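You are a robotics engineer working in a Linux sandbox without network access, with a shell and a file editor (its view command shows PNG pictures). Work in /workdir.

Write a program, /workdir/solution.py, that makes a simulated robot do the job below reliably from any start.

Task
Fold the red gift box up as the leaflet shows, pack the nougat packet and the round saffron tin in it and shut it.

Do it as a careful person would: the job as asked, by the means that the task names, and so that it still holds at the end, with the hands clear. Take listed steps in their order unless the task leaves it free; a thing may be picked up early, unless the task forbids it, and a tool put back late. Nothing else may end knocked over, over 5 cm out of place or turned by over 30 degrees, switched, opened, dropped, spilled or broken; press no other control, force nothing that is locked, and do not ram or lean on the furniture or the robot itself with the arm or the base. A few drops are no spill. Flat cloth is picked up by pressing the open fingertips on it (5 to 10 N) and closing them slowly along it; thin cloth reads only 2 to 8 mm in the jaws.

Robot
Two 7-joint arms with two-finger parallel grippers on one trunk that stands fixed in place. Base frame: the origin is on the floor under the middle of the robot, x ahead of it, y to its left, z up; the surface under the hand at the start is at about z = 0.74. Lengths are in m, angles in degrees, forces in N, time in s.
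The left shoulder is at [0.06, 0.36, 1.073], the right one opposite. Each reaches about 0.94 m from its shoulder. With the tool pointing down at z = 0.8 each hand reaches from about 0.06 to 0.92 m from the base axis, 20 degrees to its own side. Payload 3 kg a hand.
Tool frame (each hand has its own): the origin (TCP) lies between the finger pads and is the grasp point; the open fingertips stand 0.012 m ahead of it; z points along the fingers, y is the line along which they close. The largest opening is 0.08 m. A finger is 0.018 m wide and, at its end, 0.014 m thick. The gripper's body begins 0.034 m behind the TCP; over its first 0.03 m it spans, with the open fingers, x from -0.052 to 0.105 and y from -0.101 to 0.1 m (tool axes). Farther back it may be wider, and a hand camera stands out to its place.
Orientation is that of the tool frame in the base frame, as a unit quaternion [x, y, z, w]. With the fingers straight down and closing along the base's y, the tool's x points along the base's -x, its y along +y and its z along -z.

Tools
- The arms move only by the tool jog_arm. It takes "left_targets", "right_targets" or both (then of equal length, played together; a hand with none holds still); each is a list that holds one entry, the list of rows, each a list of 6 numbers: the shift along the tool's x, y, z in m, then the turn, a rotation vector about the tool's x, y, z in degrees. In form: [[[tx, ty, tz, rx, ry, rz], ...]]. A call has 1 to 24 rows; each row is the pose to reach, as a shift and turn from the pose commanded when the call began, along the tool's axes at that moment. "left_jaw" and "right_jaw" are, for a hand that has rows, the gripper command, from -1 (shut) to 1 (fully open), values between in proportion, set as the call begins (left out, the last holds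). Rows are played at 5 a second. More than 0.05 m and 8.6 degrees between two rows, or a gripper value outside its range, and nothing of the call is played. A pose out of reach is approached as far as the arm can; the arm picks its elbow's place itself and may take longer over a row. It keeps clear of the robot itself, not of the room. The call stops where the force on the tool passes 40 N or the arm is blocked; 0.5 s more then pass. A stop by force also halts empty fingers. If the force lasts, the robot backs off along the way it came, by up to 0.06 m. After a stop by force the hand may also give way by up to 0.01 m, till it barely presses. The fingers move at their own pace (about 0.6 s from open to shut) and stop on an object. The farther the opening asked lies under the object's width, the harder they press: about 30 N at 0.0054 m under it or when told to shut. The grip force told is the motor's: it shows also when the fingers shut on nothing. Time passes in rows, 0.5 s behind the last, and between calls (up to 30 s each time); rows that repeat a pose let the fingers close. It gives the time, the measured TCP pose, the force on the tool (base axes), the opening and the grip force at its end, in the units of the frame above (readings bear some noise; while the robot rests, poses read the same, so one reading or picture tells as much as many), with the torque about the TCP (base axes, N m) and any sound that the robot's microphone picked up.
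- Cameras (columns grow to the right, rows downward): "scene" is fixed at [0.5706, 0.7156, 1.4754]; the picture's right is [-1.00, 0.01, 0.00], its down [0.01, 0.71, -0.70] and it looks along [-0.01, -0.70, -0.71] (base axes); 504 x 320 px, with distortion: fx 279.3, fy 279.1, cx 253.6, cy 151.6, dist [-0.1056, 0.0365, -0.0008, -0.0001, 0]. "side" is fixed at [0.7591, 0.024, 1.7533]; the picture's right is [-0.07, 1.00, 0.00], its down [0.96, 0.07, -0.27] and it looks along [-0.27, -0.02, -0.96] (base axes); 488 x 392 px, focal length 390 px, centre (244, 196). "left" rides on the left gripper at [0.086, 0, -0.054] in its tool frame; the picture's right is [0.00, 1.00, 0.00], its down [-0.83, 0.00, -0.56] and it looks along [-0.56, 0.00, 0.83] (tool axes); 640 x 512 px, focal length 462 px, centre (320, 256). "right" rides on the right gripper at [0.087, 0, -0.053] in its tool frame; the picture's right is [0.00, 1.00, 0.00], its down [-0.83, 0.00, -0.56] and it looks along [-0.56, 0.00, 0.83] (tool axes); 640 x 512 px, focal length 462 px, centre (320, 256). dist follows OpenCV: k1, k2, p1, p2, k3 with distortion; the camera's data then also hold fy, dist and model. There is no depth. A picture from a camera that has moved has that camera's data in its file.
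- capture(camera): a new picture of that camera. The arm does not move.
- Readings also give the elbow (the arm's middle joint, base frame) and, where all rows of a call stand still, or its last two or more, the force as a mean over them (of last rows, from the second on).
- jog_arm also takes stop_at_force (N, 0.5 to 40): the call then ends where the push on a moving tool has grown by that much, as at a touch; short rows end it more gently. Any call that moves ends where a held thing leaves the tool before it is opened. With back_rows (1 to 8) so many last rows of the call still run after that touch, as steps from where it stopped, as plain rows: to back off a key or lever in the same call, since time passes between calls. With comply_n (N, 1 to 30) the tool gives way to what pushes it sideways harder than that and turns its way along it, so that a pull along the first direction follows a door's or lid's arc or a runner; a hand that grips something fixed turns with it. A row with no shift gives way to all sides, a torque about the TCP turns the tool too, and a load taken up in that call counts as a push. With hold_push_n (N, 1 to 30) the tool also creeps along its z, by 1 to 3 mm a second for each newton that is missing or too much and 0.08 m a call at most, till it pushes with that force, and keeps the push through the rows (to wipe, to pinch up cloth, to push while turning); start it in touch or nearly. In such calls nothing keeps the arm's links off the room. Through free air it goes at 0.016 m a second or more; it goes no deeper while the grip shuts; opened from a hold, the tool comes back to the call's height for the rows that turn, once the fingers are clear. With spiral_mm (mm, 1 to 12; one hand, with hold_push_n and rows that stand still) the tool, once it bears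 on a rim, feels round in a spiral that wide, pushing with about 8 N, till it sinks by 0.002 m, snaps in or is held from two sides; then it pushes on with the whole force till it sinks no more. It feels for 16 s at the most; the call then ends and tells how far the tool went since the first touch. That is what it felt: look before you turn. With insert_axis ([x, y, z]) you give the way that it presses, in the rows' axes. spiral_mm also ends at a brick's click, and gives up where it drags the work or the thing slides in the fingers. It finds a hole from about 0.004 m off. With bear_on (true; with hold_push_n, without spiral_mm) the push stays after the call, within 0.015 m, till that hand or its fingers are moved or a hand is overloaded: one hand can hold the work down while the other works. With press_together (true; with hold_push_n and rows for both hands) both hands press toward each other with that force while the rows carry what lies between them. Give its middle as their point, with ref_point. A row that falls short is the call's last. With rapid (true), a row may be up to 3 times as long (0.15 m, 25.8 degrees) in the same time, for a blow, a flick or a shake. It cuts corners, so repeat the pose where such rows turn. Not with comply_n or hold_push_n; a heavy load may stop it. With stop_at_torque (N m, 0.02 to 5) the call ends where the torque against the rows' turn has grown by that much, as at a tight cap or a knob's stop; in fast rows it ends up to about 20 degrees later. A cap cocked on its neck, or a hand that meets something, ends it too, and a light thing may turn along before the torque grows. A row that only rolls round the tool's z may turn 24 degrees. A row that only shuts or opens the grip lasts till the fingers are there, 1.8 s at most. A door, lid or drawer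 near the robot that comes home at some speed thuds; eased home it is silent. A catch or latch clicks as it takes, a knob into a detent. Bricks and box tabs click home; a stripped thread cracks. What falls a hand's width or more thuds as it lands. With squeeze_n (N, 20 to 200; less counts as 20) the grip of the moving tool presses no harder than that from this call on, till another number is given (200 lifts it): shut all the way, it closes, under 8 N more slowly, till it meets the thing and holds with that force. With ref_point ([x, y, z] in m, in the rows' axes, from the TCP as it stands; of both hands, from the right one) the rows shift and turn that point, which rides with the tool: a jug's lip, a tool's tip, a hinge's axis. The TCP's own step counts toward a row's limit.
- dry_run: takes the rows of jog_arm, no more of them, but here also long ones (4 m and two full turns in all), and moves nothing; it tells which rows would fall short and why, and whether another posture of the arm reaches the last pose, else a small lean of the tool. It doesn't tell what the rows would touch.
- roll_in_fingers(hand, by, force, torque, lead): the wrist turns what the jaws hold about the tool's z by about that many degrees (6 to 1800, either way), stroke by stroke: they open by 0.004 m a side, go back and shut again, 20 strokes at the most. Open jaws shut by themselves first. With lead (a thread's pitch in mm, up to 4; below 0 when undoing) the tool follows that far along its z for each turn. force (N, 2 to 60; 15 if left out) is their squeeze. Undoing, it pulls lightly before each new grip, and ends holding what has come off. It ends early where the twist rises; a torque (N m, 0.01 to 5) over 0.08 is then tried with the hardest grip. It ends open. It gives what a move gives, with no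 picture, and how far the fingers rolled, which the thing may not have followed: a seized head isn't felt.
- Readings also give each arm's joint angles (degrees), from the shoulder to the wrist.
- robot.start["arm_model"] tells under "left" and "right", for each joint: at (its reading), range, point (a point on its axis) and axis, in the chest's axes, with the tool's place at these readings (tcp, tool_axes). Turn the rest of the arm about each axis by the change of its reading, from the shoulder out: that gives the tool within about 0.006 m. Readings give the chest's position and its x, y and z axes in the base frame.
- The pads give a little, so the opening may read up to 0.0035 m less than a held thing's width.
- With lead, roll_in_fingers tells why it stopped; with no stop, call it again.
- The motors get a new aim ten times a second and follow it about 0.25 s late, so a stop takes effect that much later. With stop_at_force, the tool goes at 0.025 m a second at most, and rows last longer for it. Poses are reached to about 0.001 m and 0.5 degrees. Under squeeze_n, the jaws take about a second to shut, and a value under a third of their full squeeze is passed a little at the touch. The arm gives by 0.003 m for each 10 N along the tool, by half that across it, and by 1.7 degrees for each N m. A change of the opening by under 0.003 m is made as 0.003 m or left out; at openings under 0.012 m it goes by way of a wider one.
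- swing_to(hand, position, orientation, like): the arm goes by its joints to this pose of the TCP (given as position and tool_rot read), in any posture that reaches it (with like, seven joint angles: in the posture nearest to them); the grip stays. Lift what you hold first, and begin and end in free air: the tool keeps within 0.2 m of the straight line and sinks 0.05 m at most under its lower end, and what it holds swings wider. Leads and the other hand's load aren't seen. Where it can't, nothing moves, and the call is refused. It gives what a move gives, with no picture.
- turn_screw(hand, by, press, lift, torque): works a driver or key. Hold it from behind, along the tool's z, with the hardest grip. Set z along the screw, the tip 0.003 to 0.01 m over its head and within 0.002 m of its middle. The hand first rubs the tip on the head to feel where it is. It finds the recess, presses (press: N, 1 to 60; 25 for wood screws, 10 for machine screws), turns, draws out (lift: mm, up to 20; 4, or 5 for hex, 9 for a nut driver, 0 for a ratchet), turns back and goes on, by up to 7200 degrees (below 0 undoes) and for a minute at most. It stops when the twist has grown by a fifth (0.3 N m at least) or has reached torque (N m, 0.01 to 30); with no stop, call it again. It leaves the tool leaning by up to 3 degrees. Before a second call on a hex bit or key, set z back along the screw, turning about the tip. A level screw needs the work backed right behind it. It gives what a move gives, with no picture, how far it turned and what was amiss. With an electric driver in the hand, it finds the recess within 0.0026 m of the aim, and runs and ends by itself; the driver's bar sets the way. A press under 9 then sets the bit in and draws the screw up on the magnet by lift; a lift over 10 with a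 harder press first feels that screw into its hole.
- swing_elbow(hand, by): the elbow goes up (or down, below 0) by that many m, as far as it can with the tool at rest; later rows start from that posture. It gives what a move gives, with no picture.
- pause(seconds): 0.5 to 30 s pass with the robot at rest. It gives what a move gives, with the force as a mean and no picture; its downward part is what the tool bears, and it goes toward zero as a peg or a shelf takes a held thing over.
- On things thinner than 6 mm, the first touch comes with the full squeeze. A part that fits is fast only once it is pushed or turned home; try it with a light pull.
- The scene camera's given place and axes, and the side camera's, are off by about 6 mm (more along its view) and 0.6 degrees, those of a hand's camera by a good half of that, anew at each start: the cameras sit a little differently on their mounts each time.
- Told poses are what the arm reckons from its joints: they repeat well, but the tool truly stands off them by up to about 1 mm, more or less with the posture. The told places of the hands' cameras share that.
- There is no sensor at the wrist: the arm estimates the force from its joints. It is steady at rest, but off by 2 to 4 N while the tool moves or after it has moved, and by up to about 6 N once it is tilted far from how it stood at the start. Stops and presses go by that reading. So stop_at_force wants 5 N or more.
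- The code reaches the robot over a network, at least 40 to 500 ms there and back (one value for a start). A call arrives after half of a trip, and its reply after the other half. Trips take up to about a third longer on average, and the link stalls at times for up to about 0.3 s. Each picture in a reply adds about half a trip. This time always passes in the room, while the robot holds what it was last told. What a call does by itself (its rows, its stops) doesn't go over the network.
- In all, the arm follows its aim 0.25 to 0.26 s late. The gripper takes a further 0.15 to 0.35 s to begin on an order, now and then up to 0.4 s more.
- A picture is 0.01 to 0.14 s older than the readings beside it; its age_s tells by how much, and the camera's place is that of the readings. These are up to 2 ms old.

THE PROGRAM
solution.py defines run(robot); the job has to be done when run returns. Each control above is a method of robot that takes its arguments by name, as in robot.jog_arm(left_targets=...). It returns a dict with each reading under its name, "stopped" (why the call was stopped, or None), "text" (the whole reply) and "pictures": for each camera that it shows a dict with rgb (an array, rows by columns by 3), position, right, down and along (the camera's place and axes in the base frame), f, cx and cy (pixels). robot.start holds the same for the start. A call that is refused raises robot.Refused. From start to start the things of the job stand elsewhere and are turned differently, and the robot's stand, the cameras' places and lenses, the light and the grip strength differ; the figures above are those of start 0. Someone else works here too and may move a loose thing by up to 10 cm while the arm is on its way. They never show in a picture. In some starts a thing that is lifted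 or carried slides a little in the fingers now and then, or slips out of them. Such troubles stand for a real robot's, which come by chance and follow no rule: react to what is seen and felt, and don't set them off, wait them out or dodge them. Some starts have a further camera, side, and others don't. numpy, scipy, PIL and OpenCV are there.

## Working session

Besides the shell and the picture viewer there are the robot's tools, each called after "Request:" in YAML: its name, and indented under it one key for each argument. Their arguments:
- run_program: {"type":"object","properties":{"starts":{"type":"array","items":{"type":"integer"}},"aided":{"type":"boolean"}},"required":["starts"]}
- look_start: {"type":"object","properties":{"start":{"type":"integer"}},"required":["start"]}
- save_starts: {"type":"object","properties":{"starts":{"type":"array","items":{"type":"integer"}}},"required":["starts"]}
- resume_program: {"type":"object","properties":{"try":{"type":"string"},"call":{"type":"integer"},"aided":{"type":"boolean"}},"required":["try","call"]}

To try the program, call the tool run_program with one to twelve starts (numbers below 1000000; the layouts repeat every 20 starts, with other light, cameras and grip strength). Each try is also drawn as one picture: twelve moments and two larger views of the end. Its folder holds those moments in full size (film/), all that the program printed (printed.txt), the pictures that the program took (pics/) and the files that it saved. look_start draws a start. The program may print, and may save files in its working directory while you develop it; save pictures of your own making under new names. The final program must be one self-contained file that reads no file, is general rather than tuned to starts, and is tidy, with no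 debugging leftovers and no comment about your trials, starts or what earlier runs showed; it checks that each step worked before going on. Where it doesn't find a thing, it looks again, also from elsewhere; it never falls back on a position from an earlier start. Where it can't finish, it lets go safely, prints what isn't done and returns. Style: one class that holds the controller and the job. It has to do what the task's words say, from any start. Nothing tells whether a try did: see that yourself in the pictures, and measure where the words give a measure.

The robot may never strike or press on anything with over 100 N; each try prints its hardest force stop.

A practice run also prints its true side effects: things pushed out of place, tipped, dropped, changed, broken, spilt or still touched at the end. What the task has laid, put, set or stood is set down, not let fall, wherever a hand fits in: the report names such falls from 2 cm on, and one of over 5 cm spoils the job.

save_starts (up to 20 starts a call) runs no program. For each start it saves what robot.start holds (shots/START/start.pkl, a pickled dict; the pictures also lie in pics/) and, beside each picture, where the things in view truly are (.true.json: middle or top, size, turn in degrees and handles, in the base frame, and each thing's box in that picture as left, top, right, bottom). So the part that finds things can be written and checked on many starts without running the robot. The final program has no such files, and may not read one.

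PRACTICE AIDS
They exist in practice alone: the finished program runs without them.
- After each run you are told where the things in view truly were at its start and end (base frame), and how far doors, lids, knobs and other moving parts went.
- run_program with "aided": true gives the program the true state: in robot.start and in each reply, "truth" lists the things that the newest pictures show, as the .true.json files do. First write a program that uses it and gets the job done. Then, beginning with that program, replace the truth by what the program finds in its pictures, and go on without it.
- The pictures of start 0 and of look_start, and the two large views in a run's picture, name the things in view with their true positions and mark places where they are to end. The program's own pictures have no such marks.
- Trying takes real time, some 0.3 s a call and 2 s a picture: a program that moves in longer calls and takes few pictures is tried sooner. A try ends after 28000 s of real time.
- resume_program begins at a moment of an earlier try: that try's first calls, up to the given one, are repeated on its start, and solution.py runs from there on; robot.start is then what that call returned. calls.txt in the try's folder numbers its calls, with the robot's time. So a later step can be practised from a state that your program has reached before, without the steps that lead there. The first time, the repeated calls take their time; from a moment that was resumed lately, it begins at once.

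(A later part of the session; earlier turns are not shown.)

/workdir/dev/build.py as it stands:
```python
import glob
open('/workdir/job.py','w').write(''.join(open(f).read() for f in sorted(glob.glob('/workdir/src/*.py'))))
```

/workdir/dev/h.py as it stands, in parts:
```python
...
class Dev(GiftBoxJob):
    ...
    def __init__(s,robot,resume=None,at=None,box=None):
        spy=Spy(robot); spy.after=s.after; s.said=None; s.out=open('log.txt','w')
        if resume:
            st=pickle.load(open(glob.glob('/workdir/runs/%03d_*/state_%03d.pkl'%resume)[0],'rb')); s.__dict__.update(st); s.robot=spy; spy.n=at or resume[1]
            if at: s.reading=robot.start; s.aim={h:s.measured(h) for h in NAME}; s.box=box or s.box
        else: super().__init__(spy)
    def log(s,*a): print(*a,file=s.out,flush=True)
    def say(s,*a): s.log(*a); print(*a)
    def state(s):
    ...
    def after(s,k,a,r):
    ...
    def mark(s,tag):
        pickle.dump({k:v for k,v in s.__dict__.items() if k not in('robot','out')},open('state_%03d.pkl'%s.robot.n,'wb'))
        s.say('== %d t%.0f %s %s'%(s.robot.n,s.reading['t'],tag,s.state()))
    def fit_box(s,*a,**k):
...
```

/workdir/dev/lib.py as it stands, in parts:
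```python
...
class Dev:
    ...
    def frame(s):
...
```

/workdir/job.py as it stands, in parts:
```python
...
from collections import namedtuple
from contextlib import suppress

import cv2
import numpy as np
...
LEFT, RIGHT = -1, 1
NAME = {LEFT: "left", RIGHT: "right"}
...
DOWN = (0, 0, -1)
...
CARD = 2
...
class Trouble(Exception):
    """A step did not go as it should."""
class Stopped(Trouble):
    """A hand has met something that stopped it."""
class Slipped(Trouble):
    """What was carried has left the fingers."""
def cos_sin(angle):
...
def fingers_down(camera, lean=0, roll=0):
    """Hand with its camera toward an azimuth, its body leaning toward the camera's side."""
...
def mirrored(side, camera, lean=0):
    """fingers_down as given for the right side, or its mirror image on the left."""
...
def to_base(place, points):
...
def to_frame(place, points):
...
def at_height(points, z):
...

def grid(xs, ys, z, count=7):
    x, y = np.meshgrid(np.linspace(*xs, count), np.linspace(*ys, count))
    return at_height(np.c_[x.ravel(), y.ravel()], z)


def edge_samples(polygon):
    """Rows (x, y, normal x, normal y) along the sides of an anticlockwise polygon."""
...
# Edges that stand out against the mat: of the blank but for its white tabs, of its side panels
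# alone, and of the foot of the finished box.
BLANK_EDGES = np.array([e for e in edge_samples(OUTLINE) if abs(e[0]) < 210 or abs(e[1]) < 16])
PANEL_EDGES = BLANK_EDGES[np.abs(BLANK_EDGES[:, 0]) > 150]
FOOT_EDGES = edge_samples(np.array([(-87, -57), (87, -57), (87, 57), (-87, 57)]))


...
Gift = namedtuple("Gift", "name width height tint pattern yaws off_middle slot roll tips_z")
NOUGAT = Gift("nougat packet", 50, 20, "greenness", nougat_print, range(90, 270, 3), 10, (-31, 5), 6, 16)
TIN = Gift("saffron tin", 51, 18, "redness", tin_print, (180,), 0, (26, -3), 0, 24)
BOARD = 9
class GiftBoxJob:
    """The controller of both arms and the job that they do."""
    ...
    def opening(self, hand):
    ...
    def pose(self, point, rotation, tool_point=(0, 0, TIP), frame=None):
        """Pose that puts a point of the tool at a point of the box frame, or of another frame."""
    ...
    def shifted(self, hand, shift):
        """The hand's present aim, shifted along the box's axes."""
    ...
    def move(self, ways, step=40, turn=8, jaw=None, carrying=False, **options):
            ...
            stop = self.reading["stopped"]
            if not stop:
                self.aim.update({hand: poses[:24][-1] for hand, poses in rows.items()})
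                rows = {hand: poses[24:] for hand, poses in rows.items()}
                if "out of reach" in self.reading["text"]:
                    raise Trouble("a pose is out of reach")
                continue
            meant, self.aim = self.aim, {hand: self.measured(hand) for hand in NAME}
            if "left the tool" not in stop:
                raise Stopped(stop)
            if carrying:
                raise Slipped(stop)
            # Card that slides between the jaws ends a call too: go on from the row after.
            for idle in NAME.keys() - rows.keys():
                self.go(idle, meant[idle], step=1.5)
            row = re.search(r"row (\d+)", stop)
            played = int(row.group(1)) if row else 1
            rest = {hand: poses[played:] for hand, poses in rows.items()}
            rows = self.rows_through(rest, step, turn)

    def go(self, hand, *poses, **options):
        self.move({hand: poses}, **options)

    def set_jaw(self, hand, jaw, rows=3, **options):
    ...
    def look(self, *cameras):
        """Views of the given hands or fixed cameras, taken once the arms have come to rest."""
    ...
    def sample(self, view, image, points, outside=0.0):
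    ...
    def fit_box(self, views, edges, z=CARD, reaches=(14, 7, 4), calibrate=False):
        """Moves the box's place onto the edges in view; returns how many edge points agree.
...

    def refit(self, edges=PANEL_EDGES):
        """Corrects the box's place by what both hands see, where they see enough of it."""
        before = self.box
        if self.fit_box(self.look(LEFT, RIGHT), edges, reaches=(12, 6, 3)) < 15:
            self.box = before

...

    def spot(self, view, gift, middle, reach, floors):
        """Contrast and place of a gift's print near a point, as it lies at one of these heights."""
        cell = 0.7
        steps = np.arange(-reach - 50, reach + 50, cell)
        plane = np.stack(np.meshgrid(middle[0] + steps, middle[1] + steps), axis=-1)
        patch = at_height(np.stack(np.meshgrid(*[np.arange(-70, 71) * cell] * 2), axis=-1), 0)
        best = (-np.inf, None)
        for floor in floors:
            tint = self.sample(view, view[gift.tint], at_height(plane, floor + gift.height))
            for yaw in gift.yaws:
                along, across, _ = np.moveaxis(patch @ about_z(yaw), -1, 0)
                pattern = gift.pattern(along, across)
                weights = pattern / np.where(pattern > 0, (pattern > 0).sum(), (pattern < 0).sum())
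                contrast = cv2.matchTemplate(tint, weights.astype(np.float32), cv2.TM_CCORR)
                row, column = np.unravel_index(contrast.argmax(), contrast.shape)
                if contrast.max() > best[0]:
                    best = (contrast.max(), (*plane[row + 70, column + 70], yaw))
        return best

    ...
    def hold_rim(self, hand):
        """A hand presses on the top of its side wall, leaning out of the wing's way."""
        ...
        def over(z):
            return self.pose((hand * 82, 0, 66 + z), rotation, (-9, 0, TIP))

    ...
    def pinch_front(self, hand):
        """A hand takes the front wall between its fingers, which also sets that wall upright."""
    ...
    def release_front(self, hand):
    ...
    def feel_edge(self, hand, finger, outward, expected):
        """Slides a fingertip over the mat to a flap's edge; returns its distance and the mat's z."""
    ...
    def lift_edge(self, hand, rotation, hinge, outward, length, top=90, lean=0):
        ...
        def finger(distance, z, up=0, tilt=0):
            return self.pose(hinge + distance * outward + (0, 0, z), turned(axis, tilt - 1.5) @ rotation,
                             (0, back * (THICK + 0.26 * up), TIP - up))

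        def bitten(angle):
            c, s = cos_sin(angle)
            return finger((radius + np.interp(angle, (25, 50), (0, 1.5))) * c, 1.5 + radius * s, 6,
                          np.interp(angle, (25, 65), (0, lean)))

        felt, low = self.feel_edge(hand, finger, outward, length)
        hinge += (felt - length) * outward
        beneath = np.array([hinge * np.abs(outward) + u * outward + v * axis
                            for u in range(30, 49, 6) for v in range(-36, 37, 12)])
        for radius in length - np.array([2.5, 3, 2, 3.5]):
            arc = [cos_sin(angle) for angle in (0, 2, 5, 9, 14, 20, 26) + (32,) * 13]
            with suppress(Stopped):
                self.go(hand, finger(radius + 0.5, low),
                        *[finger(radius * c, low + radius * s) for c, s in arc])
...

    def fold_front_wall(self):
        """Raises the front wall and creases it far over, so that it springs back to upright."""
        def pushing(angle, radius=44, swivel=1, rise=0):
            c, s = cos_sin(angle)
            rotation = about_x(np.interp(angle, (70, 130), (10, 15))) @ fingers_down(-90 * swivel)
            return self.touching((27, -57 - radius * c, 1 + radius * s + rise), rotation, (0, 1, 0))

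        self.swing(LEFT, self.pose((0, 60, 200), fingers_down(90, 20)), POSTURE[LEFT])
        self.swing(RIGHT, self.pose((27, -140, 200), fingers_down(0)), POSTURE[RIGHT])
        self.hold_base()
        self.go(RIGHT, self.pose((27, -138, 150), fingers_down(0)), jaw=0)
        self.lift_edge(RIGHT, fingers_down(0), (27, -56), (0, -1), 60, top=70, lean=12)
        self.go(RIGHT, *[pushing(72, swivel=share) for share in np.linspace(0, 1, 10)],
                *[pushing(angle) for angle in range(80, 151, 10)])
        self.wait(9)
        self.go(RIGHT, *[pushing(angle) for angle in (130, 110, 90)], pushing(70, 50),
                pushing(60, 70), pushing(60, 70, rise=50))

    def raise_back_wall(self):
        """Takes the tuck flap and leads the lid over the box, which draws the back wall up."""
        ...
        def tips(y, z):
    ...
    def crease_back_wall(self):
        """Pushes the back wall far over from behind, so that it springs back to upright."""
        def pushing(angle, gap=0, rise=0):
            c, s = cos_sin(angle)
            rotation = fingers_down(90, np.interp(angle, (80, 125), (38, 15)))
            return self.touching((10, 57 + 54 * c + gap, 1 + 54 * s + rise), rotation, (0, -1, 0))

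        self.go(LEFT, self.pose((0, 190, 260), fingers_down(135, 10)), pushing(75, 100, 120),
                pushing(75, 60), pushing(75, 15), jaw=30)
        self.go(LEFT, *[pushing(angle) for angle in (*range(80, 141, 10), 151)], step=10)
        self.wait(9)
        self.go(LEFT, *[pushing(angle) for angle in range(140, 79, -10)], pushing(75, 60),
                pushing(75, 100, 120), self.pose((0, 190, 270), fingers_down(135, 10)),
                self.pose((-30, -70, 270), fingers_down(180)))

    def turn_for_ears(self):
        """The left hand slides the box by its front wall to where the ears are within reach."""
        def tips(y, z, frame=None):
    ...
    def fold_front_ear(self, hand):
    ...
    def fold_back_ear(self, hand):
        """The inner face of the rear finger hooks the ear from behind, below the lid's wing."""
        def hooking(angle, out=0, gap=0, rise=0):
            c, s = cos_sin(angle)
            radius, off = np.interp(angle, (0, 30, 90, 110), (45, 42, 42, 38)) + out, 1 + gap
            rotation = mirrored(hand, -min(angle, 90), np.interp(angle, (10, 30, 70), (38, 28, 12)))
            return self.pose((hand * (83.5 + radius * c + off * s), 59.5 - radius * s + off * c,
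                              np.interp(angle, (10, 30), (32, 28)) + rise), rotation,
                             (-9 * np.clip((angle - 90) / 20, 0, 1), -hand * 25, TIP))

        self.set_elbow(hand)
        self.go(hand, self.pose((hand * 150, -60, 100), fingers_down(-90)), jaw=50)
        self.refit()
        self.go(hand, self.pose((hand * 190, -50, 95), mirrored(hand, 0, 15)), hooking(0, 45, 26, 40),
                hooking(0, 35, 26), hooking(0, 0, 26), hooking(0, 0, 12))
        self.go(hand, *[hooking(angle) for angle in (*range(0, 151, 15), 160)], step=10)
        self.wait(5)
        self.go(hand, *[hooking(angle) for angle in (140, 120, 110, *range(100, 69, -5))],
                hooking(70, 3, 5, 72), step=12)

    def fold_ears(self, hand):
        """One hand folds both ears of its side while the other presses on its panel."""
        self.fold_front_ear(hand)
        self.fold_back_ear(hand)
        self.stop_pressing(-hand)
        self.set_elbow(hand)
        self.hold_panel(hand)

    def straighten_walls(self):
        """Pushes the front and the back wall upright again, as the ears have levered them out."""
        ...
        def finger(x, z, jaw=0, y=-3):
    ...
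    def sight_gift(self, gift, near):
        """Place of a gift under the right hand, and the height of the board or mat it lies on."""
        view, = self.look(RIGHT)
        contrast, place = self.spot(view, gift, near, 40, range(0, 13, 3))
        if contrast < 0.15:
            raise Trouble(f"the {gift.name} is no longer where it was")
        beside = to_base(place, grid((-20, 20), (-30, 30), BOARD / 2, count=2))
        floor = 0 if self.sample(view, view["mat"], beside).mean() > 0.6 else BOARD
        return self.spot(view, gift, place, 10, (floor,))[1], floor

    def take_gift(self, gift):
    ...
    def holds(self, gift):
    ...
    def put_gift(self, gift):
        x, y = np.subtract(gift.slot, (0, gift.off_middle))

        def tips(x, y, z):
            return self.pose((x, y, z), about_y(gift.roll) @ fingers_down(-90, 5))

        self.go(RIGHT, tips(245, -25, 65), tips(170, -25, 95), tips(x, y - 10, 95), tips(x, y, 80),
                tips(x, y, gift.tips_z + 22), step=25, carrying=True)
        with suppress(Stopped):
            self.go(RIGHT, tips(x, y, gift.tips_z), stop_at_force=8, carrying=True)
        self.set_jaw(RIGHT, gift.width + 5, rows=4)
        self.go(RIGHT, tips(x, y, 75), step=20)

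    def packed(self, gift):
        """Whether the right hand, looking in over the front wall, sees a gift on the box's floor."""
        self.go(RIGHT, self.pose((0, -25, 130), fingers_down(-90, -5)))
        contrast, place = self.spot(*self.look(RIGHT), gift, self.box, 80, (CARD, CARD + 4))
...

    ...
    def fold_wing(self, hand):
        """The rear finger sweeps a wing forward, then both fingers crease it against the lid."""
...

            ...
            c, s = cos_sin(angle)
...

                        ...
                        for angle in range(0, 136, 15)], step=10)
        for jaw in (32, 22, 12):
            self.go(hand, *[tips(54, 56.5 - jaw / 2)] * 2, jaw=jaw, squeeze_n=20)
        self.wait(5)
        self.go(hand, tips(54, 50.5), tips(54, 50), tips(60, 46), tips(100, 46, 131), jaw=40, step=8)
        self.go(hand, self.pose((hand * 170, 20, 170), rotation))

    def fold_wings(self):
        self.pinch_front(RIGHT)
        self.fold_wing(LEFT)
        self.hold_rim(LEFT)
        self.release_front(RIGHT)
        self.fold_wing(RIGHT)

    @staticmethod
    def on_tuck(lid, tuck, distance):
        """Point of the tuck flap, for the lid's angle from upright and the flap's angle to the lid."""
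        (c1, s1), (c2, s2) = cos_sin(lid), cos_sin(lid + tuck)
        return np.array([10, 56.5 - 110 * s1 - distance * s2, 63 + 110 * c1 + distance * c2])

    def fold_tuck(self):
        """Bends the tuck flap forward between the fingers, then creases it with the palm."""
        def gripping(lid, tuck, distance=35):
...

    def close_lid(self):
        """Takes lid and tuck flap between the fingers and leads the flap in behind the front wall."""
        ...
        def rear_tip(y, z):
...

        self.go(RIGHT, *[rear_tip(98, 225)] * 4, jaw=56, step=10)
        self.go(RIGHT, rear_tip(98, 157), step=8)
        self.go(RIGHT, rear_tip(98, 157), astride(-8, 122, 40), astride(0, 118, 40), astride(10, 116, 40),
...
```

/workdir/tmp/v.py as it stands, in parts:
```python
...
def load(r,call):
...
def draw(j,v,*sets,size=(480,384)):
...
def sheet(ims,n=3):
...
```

View /workdir/tmp/a.png

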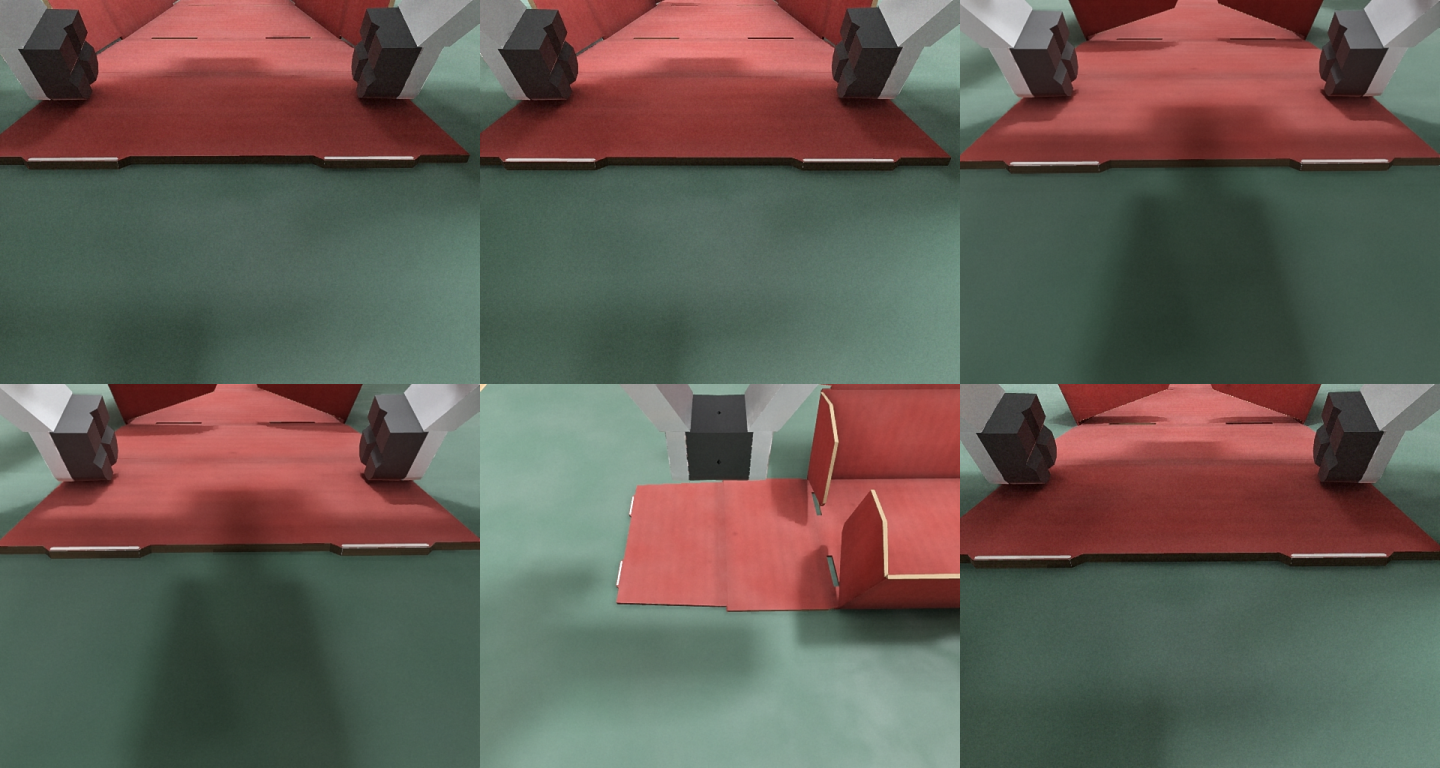

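```bash
cd /workdir; python - <<'E'
def sub(f,a,b):
    s=open(f).read(); assert s.count(a)==1,(f,a,s.count(a)); open(f,'w').write(s.replace(a,b))
# head
sub('src/a_head.py','''def grid(xs, ys, z, count=7):
    x, y = np.meshgrid(np.linspace(*xs, count), np.linspace(*ys, count))
    return at_height(np.c_[x.ravel(), y.ravel()], z)
''','''def grid(xs, ys, zs):
    """Points at all combinations of these coordinates, each a number or a sequence."""
    return np.stack(np.meshgrid(xs, ys, zs, indexing="ij"), axis=-1).astype(float)
''')
sub('src/a_head.py','''alone, and of the foot of the finished box.''','''alone, and of the foot of the finished box at its front and right.''')
sub('src/a_head.py','''FOOT_EDGES = edge_samples(np.array([(-87, -57), (87, -57), (87, 57), (-87, 57)]))
''','''FOOT_EDGES = np.array([e for e in edge_samples(np.array([(-87, -57), (87, -57), (87, 57), (-87, 57)]))
                       if e[2] > e[3]])
''')
sub('src/a_head.py','10, (-31, 5), 6, 16)','10, (-33, 5), 6, 16)')
sub('src/a_head.py','0, (26, -3), 0, 24)','0, (23, -3), 0, 24)')
# move
sub('src/b_move.py','''            if "left the tool" not in stop:
                raise Stopped(stop)
            if carrying:
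                raise Slipped(stop)
            # Card that slides between the jaws ends a call too: go on from the row after.
            for idle in NAME.keys() - rows.keys():
                self.go(idle, meant[idle], step=1.5)
''','''            for idle in NAME.keys() - rows.keys():
                if np.linalg.norm(meant[idle][0] - self.aim[idle][0]) > 1.5:
                    self.go(idle, meant[idle], step=1.5)
            if "left the tool" not in stop:
                raise Stopped(stop)
            if carrying:
                raise Slipped(stop)
            # Card that slides between the jaws ends a call too: go on from the row after.
''')
open('src/b_move.py','a').write('''    def rise(self, hand, z, **options):
        """Takes a hand straight up to at least this height."""
        position, rotation = self.aim[hand]
        self.go(hand, (at_height(position[:2], max(z, position[2])), rotation), step=25, **options)

    def insist(self, hand, act, worked, complaint):
        """Has a hand do something till the check after it says that it has worked."""
        for _ in range(3):
            try:
                act()
            except Stopped:
                self.rise(hand, 120)
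            if worked():
                return
        raise Trouble(complaint)

''')
# see
s=open('src/c_see.py').read()
a=s.index('    def refit'); b=s.index('    def spot')
s=s[:a]+'''    def refit(self, edges=PANEL_EDGES, hands=(LEFT, RIGHT), z=CARD):
        """Corrects the box's place by what the hands see, if that is enough; returns their views."""
        before, views = self.box, self.look(*hands)
        if self.fit_box(views, edges, z, reaches=(12, 6, 3)) < 15:
            self.box = before
        return dict(zip(hands, views))

    def shows(self, view, points):
        """How much of card, and of mat, a picture shows at each of these points of the box frame."""
        return [self.sample(view, view[kind], to_base(self.box, points)) for kind in ("card", "mat")]

    def bare(self, hand, points):
        """Whether a hand sees the mat, not card, at these points of the box frame."""
        card, mat = self.shows(*self.look(hand), points)
        return mat.mean() > 2 * card.mean()

'''+s[b:]
open('src/c_see.py','w').write(s)
sub('src/e_hold.py','hand * 82, 0, 66 + z','hand * 80.5, 0, 66 + z')
# walls
s=open('src/f_walls.py').read()
a=s.index('        felt, low = self.feel_edge'); b=s.index('    def fold_front_wall')
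s=s[:a]+'''        for overlap in (2.5, 4, 5.5, 3, 7):
            felt, low = self.feel_edge(hand, finger, outward, length)
            hinge += (felt - length) * outward
            radius = length - overlap
            arc = [cos_sin(angle) for angle in (0, 2, 5, 9, 14, 20, 26, 32) + (38,) * 13]
            with suppress(Stopped):
                self.go(hand, finger(radius + 0.5, low),
                        *[finger(radius * c, low + radius * s) for c, s in arc])
                self.go(hand, finger(length + 6, low + radius * 0.55), finger(length + 8, low + 4),
                        finger(length + 7, low + 0.5), step=8)
                radius = length - 2.5
                self.go(hand, finger(length + 2, low + 0.5),
                        bitten(np.degrees(np.arcsin((low + 5) / radius))), step=2)
                self.go(hand, *[bitten(a) for a in (9, 13, 19, 26, 33, *range(40, top + 1, 10))], step=12)
                beneath = grid(range(30, 49, 6), range(-36, 37, 12), 0) @ np.array([outward, axis, DOWN])
                if self.bare(hand, hinge * np.abs(outward) + beneath):
                    return
            self.go(hand, finger(length + 12, 65))
        raise Trouble("a flap does not come up from the table")

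'''+s[b:]
open('src/f_walls.py','w').write(s)
sub('src/f_walls.py','''                pushing(75, 100, 120), self.pose((0, 190, 270), fingers_down(135, 10)),
                self.pose((-30, -70, 270), fingers_down(180)))
''','''                pushing(75, 100, 120), self.pose((0, 190, 270), fingers_down(135, 10)))
        if not self.bare(LEFT, grid(range(-40, 41, 10), range(110, 171, 10), 0)):
            raise Trouble("the back wall does not stay up")
        self.go(LEFT, self.pose((-30, -70, 270), fingers_down(180)))
''')
sub('src/f_walls.py','''        self.go(hand, self.pose((hand * 150, -60, 100), fingers_down(-90)), jaw=50)
        self.refit()
        self.go(hand, self.pose((hand * 190, -50, 95), mirrored(hand, 0, 15)), hooking(0, 45, 26, 40),
                hooking(0, 35, 26), hooking(0, 0, 26), hooking(0, 0, 12))
''','''        self.go(hand, self.pose((hand * 190, -50, 95), mirrored(hand, 0, 15)), hooking(0, 45, 26, 40),
                hooking(0, 35, 26), hooking(0, 0, 26), hooking(0, 0, 12), jaw=50)
''')
sub('src/f_walls.py','''    def fold_ears(self, hand):
        """One hand folds both ears of its side while the other presses on its panel."""
        self.fold_front_ear(hand)
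        self.fold_back_ear(hand)
''','''    def ear_stands(self, hand, end):
        """Whether an ear's pale cut edge runs along the side of the base, from its front or back end."""
        self.go(hand, self.pose((hand * 150, -70, 110), fingers_down(-90)))
        across = grid(hand * np.arange(68, 98, 0.5), end * np.arange(32, 47, 2), 55)
        card, mat = self.shows(self.refit()[hand], across)
        return (1 - card - mat).max(axis=0).mean() > 0.6

    def fold_ears(self, hand):
        """One hand folds both ears of its side while the other presses on its panel."""
        for fold, end in ((self.fold_front_ear, -1), (self.fold_back_ear, 1)):
            self.insist(hand, partial(fold, hand), partial(self.ear_stands, hand, end),
                        "an ear does not stay folded in")
''')
sub('src/a_head.py','from contextlib import suppress\n','from contextlib import suppress\nfrom functools import partial\n')
# pack
sub('src/h_pack.py','grid((-20, 20), (-30, 30), BOARD / 2, count=2)','grid(range(-20, 21, 5), (-30, 30), BOARD / 2)')
sub('src/h_pack.py','gift.width + 5, rows=4','self.opening(RIGHT) + 4.5, rows=4')
s=open('src/h_pack.py').read()
a=s.index('    def packed')
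s=s[:a]+'''    def refit_foot(self):
        self.go(RIGHT, self.pose((150, -110, 130), fingers_down(-45)))
        self.refit(FOOT_EDGES, (RIGHT,), z=0.5)

    def packed(self, gift):
        """Whether the right hand, looking in over the front wall, sees a gift on the box's floor."""
        self.go(RIGHT, self.pose((0, -25, 130), fingers_down(-90, -5)))
        contrast, place = self.spot(*self.look(RIGHT), gift, self.box, 80, (CARD, CARD + 4))
        self.refit_foot()
        x, y, _ = to_frame(self.box, at_height(place[:2], 0))
        return contrast > 0.12 and abs(x) < 62 and abs(y) < 36

    def set_down(self, gift):
        """Lowers a gift that the right hand holds onto whatever is under it, and leaves it there."""
        if self.holds(gift):
            with suppress(Stopped):
                self.go(RIGHT, self.shifted(RIGHT, (0, 0, 18 - self.aim[RIGHT][0][2])), stop_at_force=8)
            self.set_jaw(RIGHT, gift.width + 5, rows=4)
        self.rise(RIGHT, 140)

    def pack(self, gift):
        for _ in range(6):
            try:
                self.take_gift(gift)
                self.put_gift(gift)
            except Trouble as trouble:
                print(f"Looking again: {trouble}")
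                self.set_down(gift)
            if self.packed(gift):
                return
        raise Trouble(f"the {gift.name} does not get into the box")

'''
open('src/h_pack.py','w').write(s)
# lid
sub('src/i_lid.py','for jaw in (32, 22, 12):','for jaw in (32, 22, 10):')
sub('src/i_lid.py','tips(54, 50.5), tips(54, 50)','tips(54, 51.5), tips(54, 50)')
sub('src/i_lid.py','''        self.go(hand, self.pose((hand * 170, 20, 170), rotation))

    def fold_wings(self):
        self.pinch_front(RIGHT)
        self.fold_wing(LEFT)
        self.hold_rim(LEFT)
        self.release_front(RIGHT)
        self.fold_wing(RIGHT)
''','''        self.go(hand, self.pose((hand * 170, 20, 170), rotation))

    def wing_folded(self, hand):
        self.go(hand, self.pose((hand * 150, -40, 240), mirrored(hand, 0, 10)))
        return self.bare(hand, grid(hand * np.arange(102, 123, 4), 54, range(115, 141, 5)))

    def fold_wings(self):
        def fold(hand):
            self.insist(hand, partial(self.fold_wing, hand), partial(self.wing_folded, hand),
                        "a wing of the lid does not stay folded")

        self.pinch_front(RIGHT)
        fold(LEFT)
        self.hold_rim(LEFT)
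        self.release_front(RIGHT)
        fold(RIGHT)
''')
sub('src/i_lid.py','''    def close_lid(self):''','''    def tuck_folded(self):
        """Whether the right hand sees the tuck flap reach forward from the top of the lid."""
        self.go(RIGHT, self.pose((10, 70, 235), fingers_down(0)), jaw=56)
        flap = np.array([self.on_tuck(-10, 71, distance) for distance in range(22, 41, 3)])
        card, _ = self.shows(*self.look(RIGHT), flap + grid(range(-72, -63, 2), 0, 0))
        return card.mean() > 0.5

    def close_lid(self):''')
sub('src/i_lid.py','''        self.go(RIGHT, *[rear_tip(98, 225)] * 4, jaw=56, step=10)
''','''        self.go(RIGHT, rear_tip(98, 225), jaw=56)
''')
open('src/i_lid.py','a').write('''    def is_shut(self):
        """Whether no card stands up over the box's top or out before its front wall."""
        self.go(RIGHT, self.pose((150, -75, 110), fingers_down(-15, 15)))
        view, = self.look(RIGHT)
        above = grid(-78, range(-50, -9, 5), range(74, 85, 5))
        before = grid(range(-50, 51, 10), range(-78, -65, 6), (30, 45))
        return all(self.shows(view, points)[0].mean() < 0.15 for points in (above, before))

    def shut_box(self):
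        self.insist(RIGHT, self.fold_tuck, self.tuck_folded, "the tuck flap does not stay folded")
        self.close_lid()
        self.insist(RIGHT, self.press_lid_home, self.is_shut, "the lid does not stay shut")

''')
E
cat > src/j_job.py <<'E'
    # ---- The job ----

    def fold_long_walls(self):
        self.fold_front_wall()
        self.raise_back_wall()
        self.crease_back_wall()

    def fold_all_ears(self):
        self.turn_for_ears()
        self.fold_ears(LEFT)
        self.fold_ears(RIGHT)
        self.straighten_walls()

    def clear_hands(self):
        """Lets go of whatever card the hands hold and lifts them off the box."""
        for hand in NAME:
            with suppress(Trouble, self.robot.Refused):
                self.set_jaw(hand, max(24, self.opening(hand)), rows=4)
                self.rise(hand, 250)

    def work(self):
        steps = (("bring the flat box within reach", self.fetch_blank),
                 ("fold up the front and the back wall", self.fold_long_walls),
                 ("fold in the ears", self.fold_all_ears),
                 ("fold and lock the left wall", self.fold_left_wall),
                 ("fold and lock the right wall", self.fold_right_wall),
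                 ("pack the nougat packet", partial(self.pack, NOUGAT)),
                 ("pack the saffron tin", partial(self.pack, TIN)),
                 ("fold the wings of the lid", self.fold_wings),
                 ("shut the lid", self.shut_box))
        for number, (_, step) in enumerate(steps):
            try:
                step()
            except (Trouble, self.robot.Refused) as trouble:
                print(f"Stopped: {trouble}. Not done: {'; '.join(what for what, _ in steps[number:])}.")
                break
        else:
            print("The box is folded, packed and shut.")
        self.clear_hands()


def run(robot):
    GiftBoxJob(robot).work()
E
python dev/build.py; cat > tmp/e1.py <<'E'
from v import *
j=load('88_4',147); ims=[]
for n,h,box in((157,-1,(550.5,278,-85)),(167,-1,(555.8,278.2,-86)),(185,1,(559.3,280.2,-86.5)),(195,1,(562,280.8,-86)),(211,-1,(558,280,-85))):
    j.box=box; v=view(j,'88_4',n); o=[]
    for e in(-1,1):
        c,m=j.shows(v,grid(h*np.arange(68,98,.5),e*np.arange(32,47,2),55)); o.append((1-c-m).max(axis=0).mean())
    print(n,np.array(o))
E
cd tmp; python e1.py; cd ..; python - <<'E'
s=open('/workdir/dev/h.py').read()
s=s.replace("    fine=()\n","""    def shows(s,v,P):
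        r=super().shows(v,P); s.log('   shows card %.2f mat %.2f edge %.2f'%(r[0].mean(),r[1].mean(),(1-r[0]-r[1]).max(axis=0).mean())); return r
    def whole(s,skip=0):
        ok=s.steps(*['fetch_blank','fold_front_wall','raise_back_wall','crease_back_wall','turn_for_ears',('fold_ears',LEFT),('fold_ears',RIGHT),'straighten_walls','fold_left_wall','fold_right_wall',('pack',NOUGAT),('pack',TIN),'fold_wings','shut_box'][skip:])
        s.clear_hands(); s.mark('end')
    fine=()
""")
s=s.replace("s.say('== %d t%.0f %s %s'%(s.robot.n,s.reading['t'],tag,s.state()))","(s.say if tag=='end' else s.log)('== %d t%.0f %s %s'%(s.robot.n,s.reading['t'],tag,s.state()))")
s=s.replace("glob.glob('/workdir/runs/%03d_*/state_%03d.pkl'%resume)[0]","'/workdir/runs/%03d_start%d/state_%03d.pkl'%resume").replace("at or resume[1]","at or resume[2]")
open('/workdir/dev/h.py','w').write(s)
E
cat > solution.py <<'E'
import sys; sys.path.insert(0,"/workdir")
from dev.h import *
def run(robot):
    Dev(robot).whole()
E
python -m pyflakes job.py 2>&1 | head
```

```text
157 [0.42 1.  ]
167 [1. 1.]
185 [0.75 1.  ]
195 [1. 1.]
211 [1. 1.]
python3.13: No module named pyflakes
```

```bash
cd /workdir/tmp; cat > e1.py <<'E'
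from v import *
j=load('88_4',147); ims=[]
for n,h,box in((167,-1,(555.8,278.2,-86)),(195,1,(562,280.8,-86)),(211,-1,(558,280,-85))):
    j.box=box; v=view(j,'88_4',n); o=[]
    ims.append(draw(j,v,*[grid(h*np.array([68,98]),e*np.arange(32,47,2),55).reshape(-1,3) for e in(-1,1)],size=(560,448)))
sheet(ims)
E
python e1.py
```

```text
(no output)
```

View /workdir/tmp/a.png

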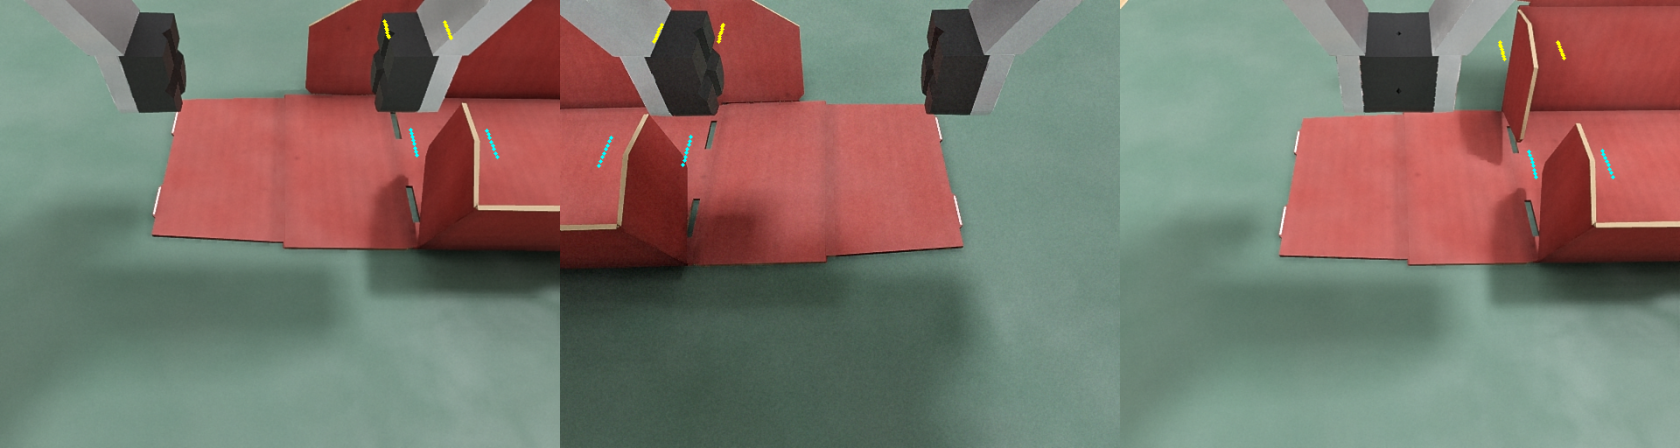

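```bash
cd /workdir; python - <<'E'
def sub(f,a,b):
    s=open(f).read(); assert s.count(a)==1,(f,a,s.count(a)); open(f,'w').write(s.replace(a,b))
sub('src/f_walls.py','''(hand * 150, -70, 110), fingers_down(-90)))
        across = grid(hand * np.arange(68, 98, 0.5)''','''(hand * 150, -70, 110), fingers_down(-90)), jaw=0)
        across = grid(hand * np.arange(66, 94, 0.5)''')
E
python dev/build.py; python -c "import job"
```

```text
(no output)
```

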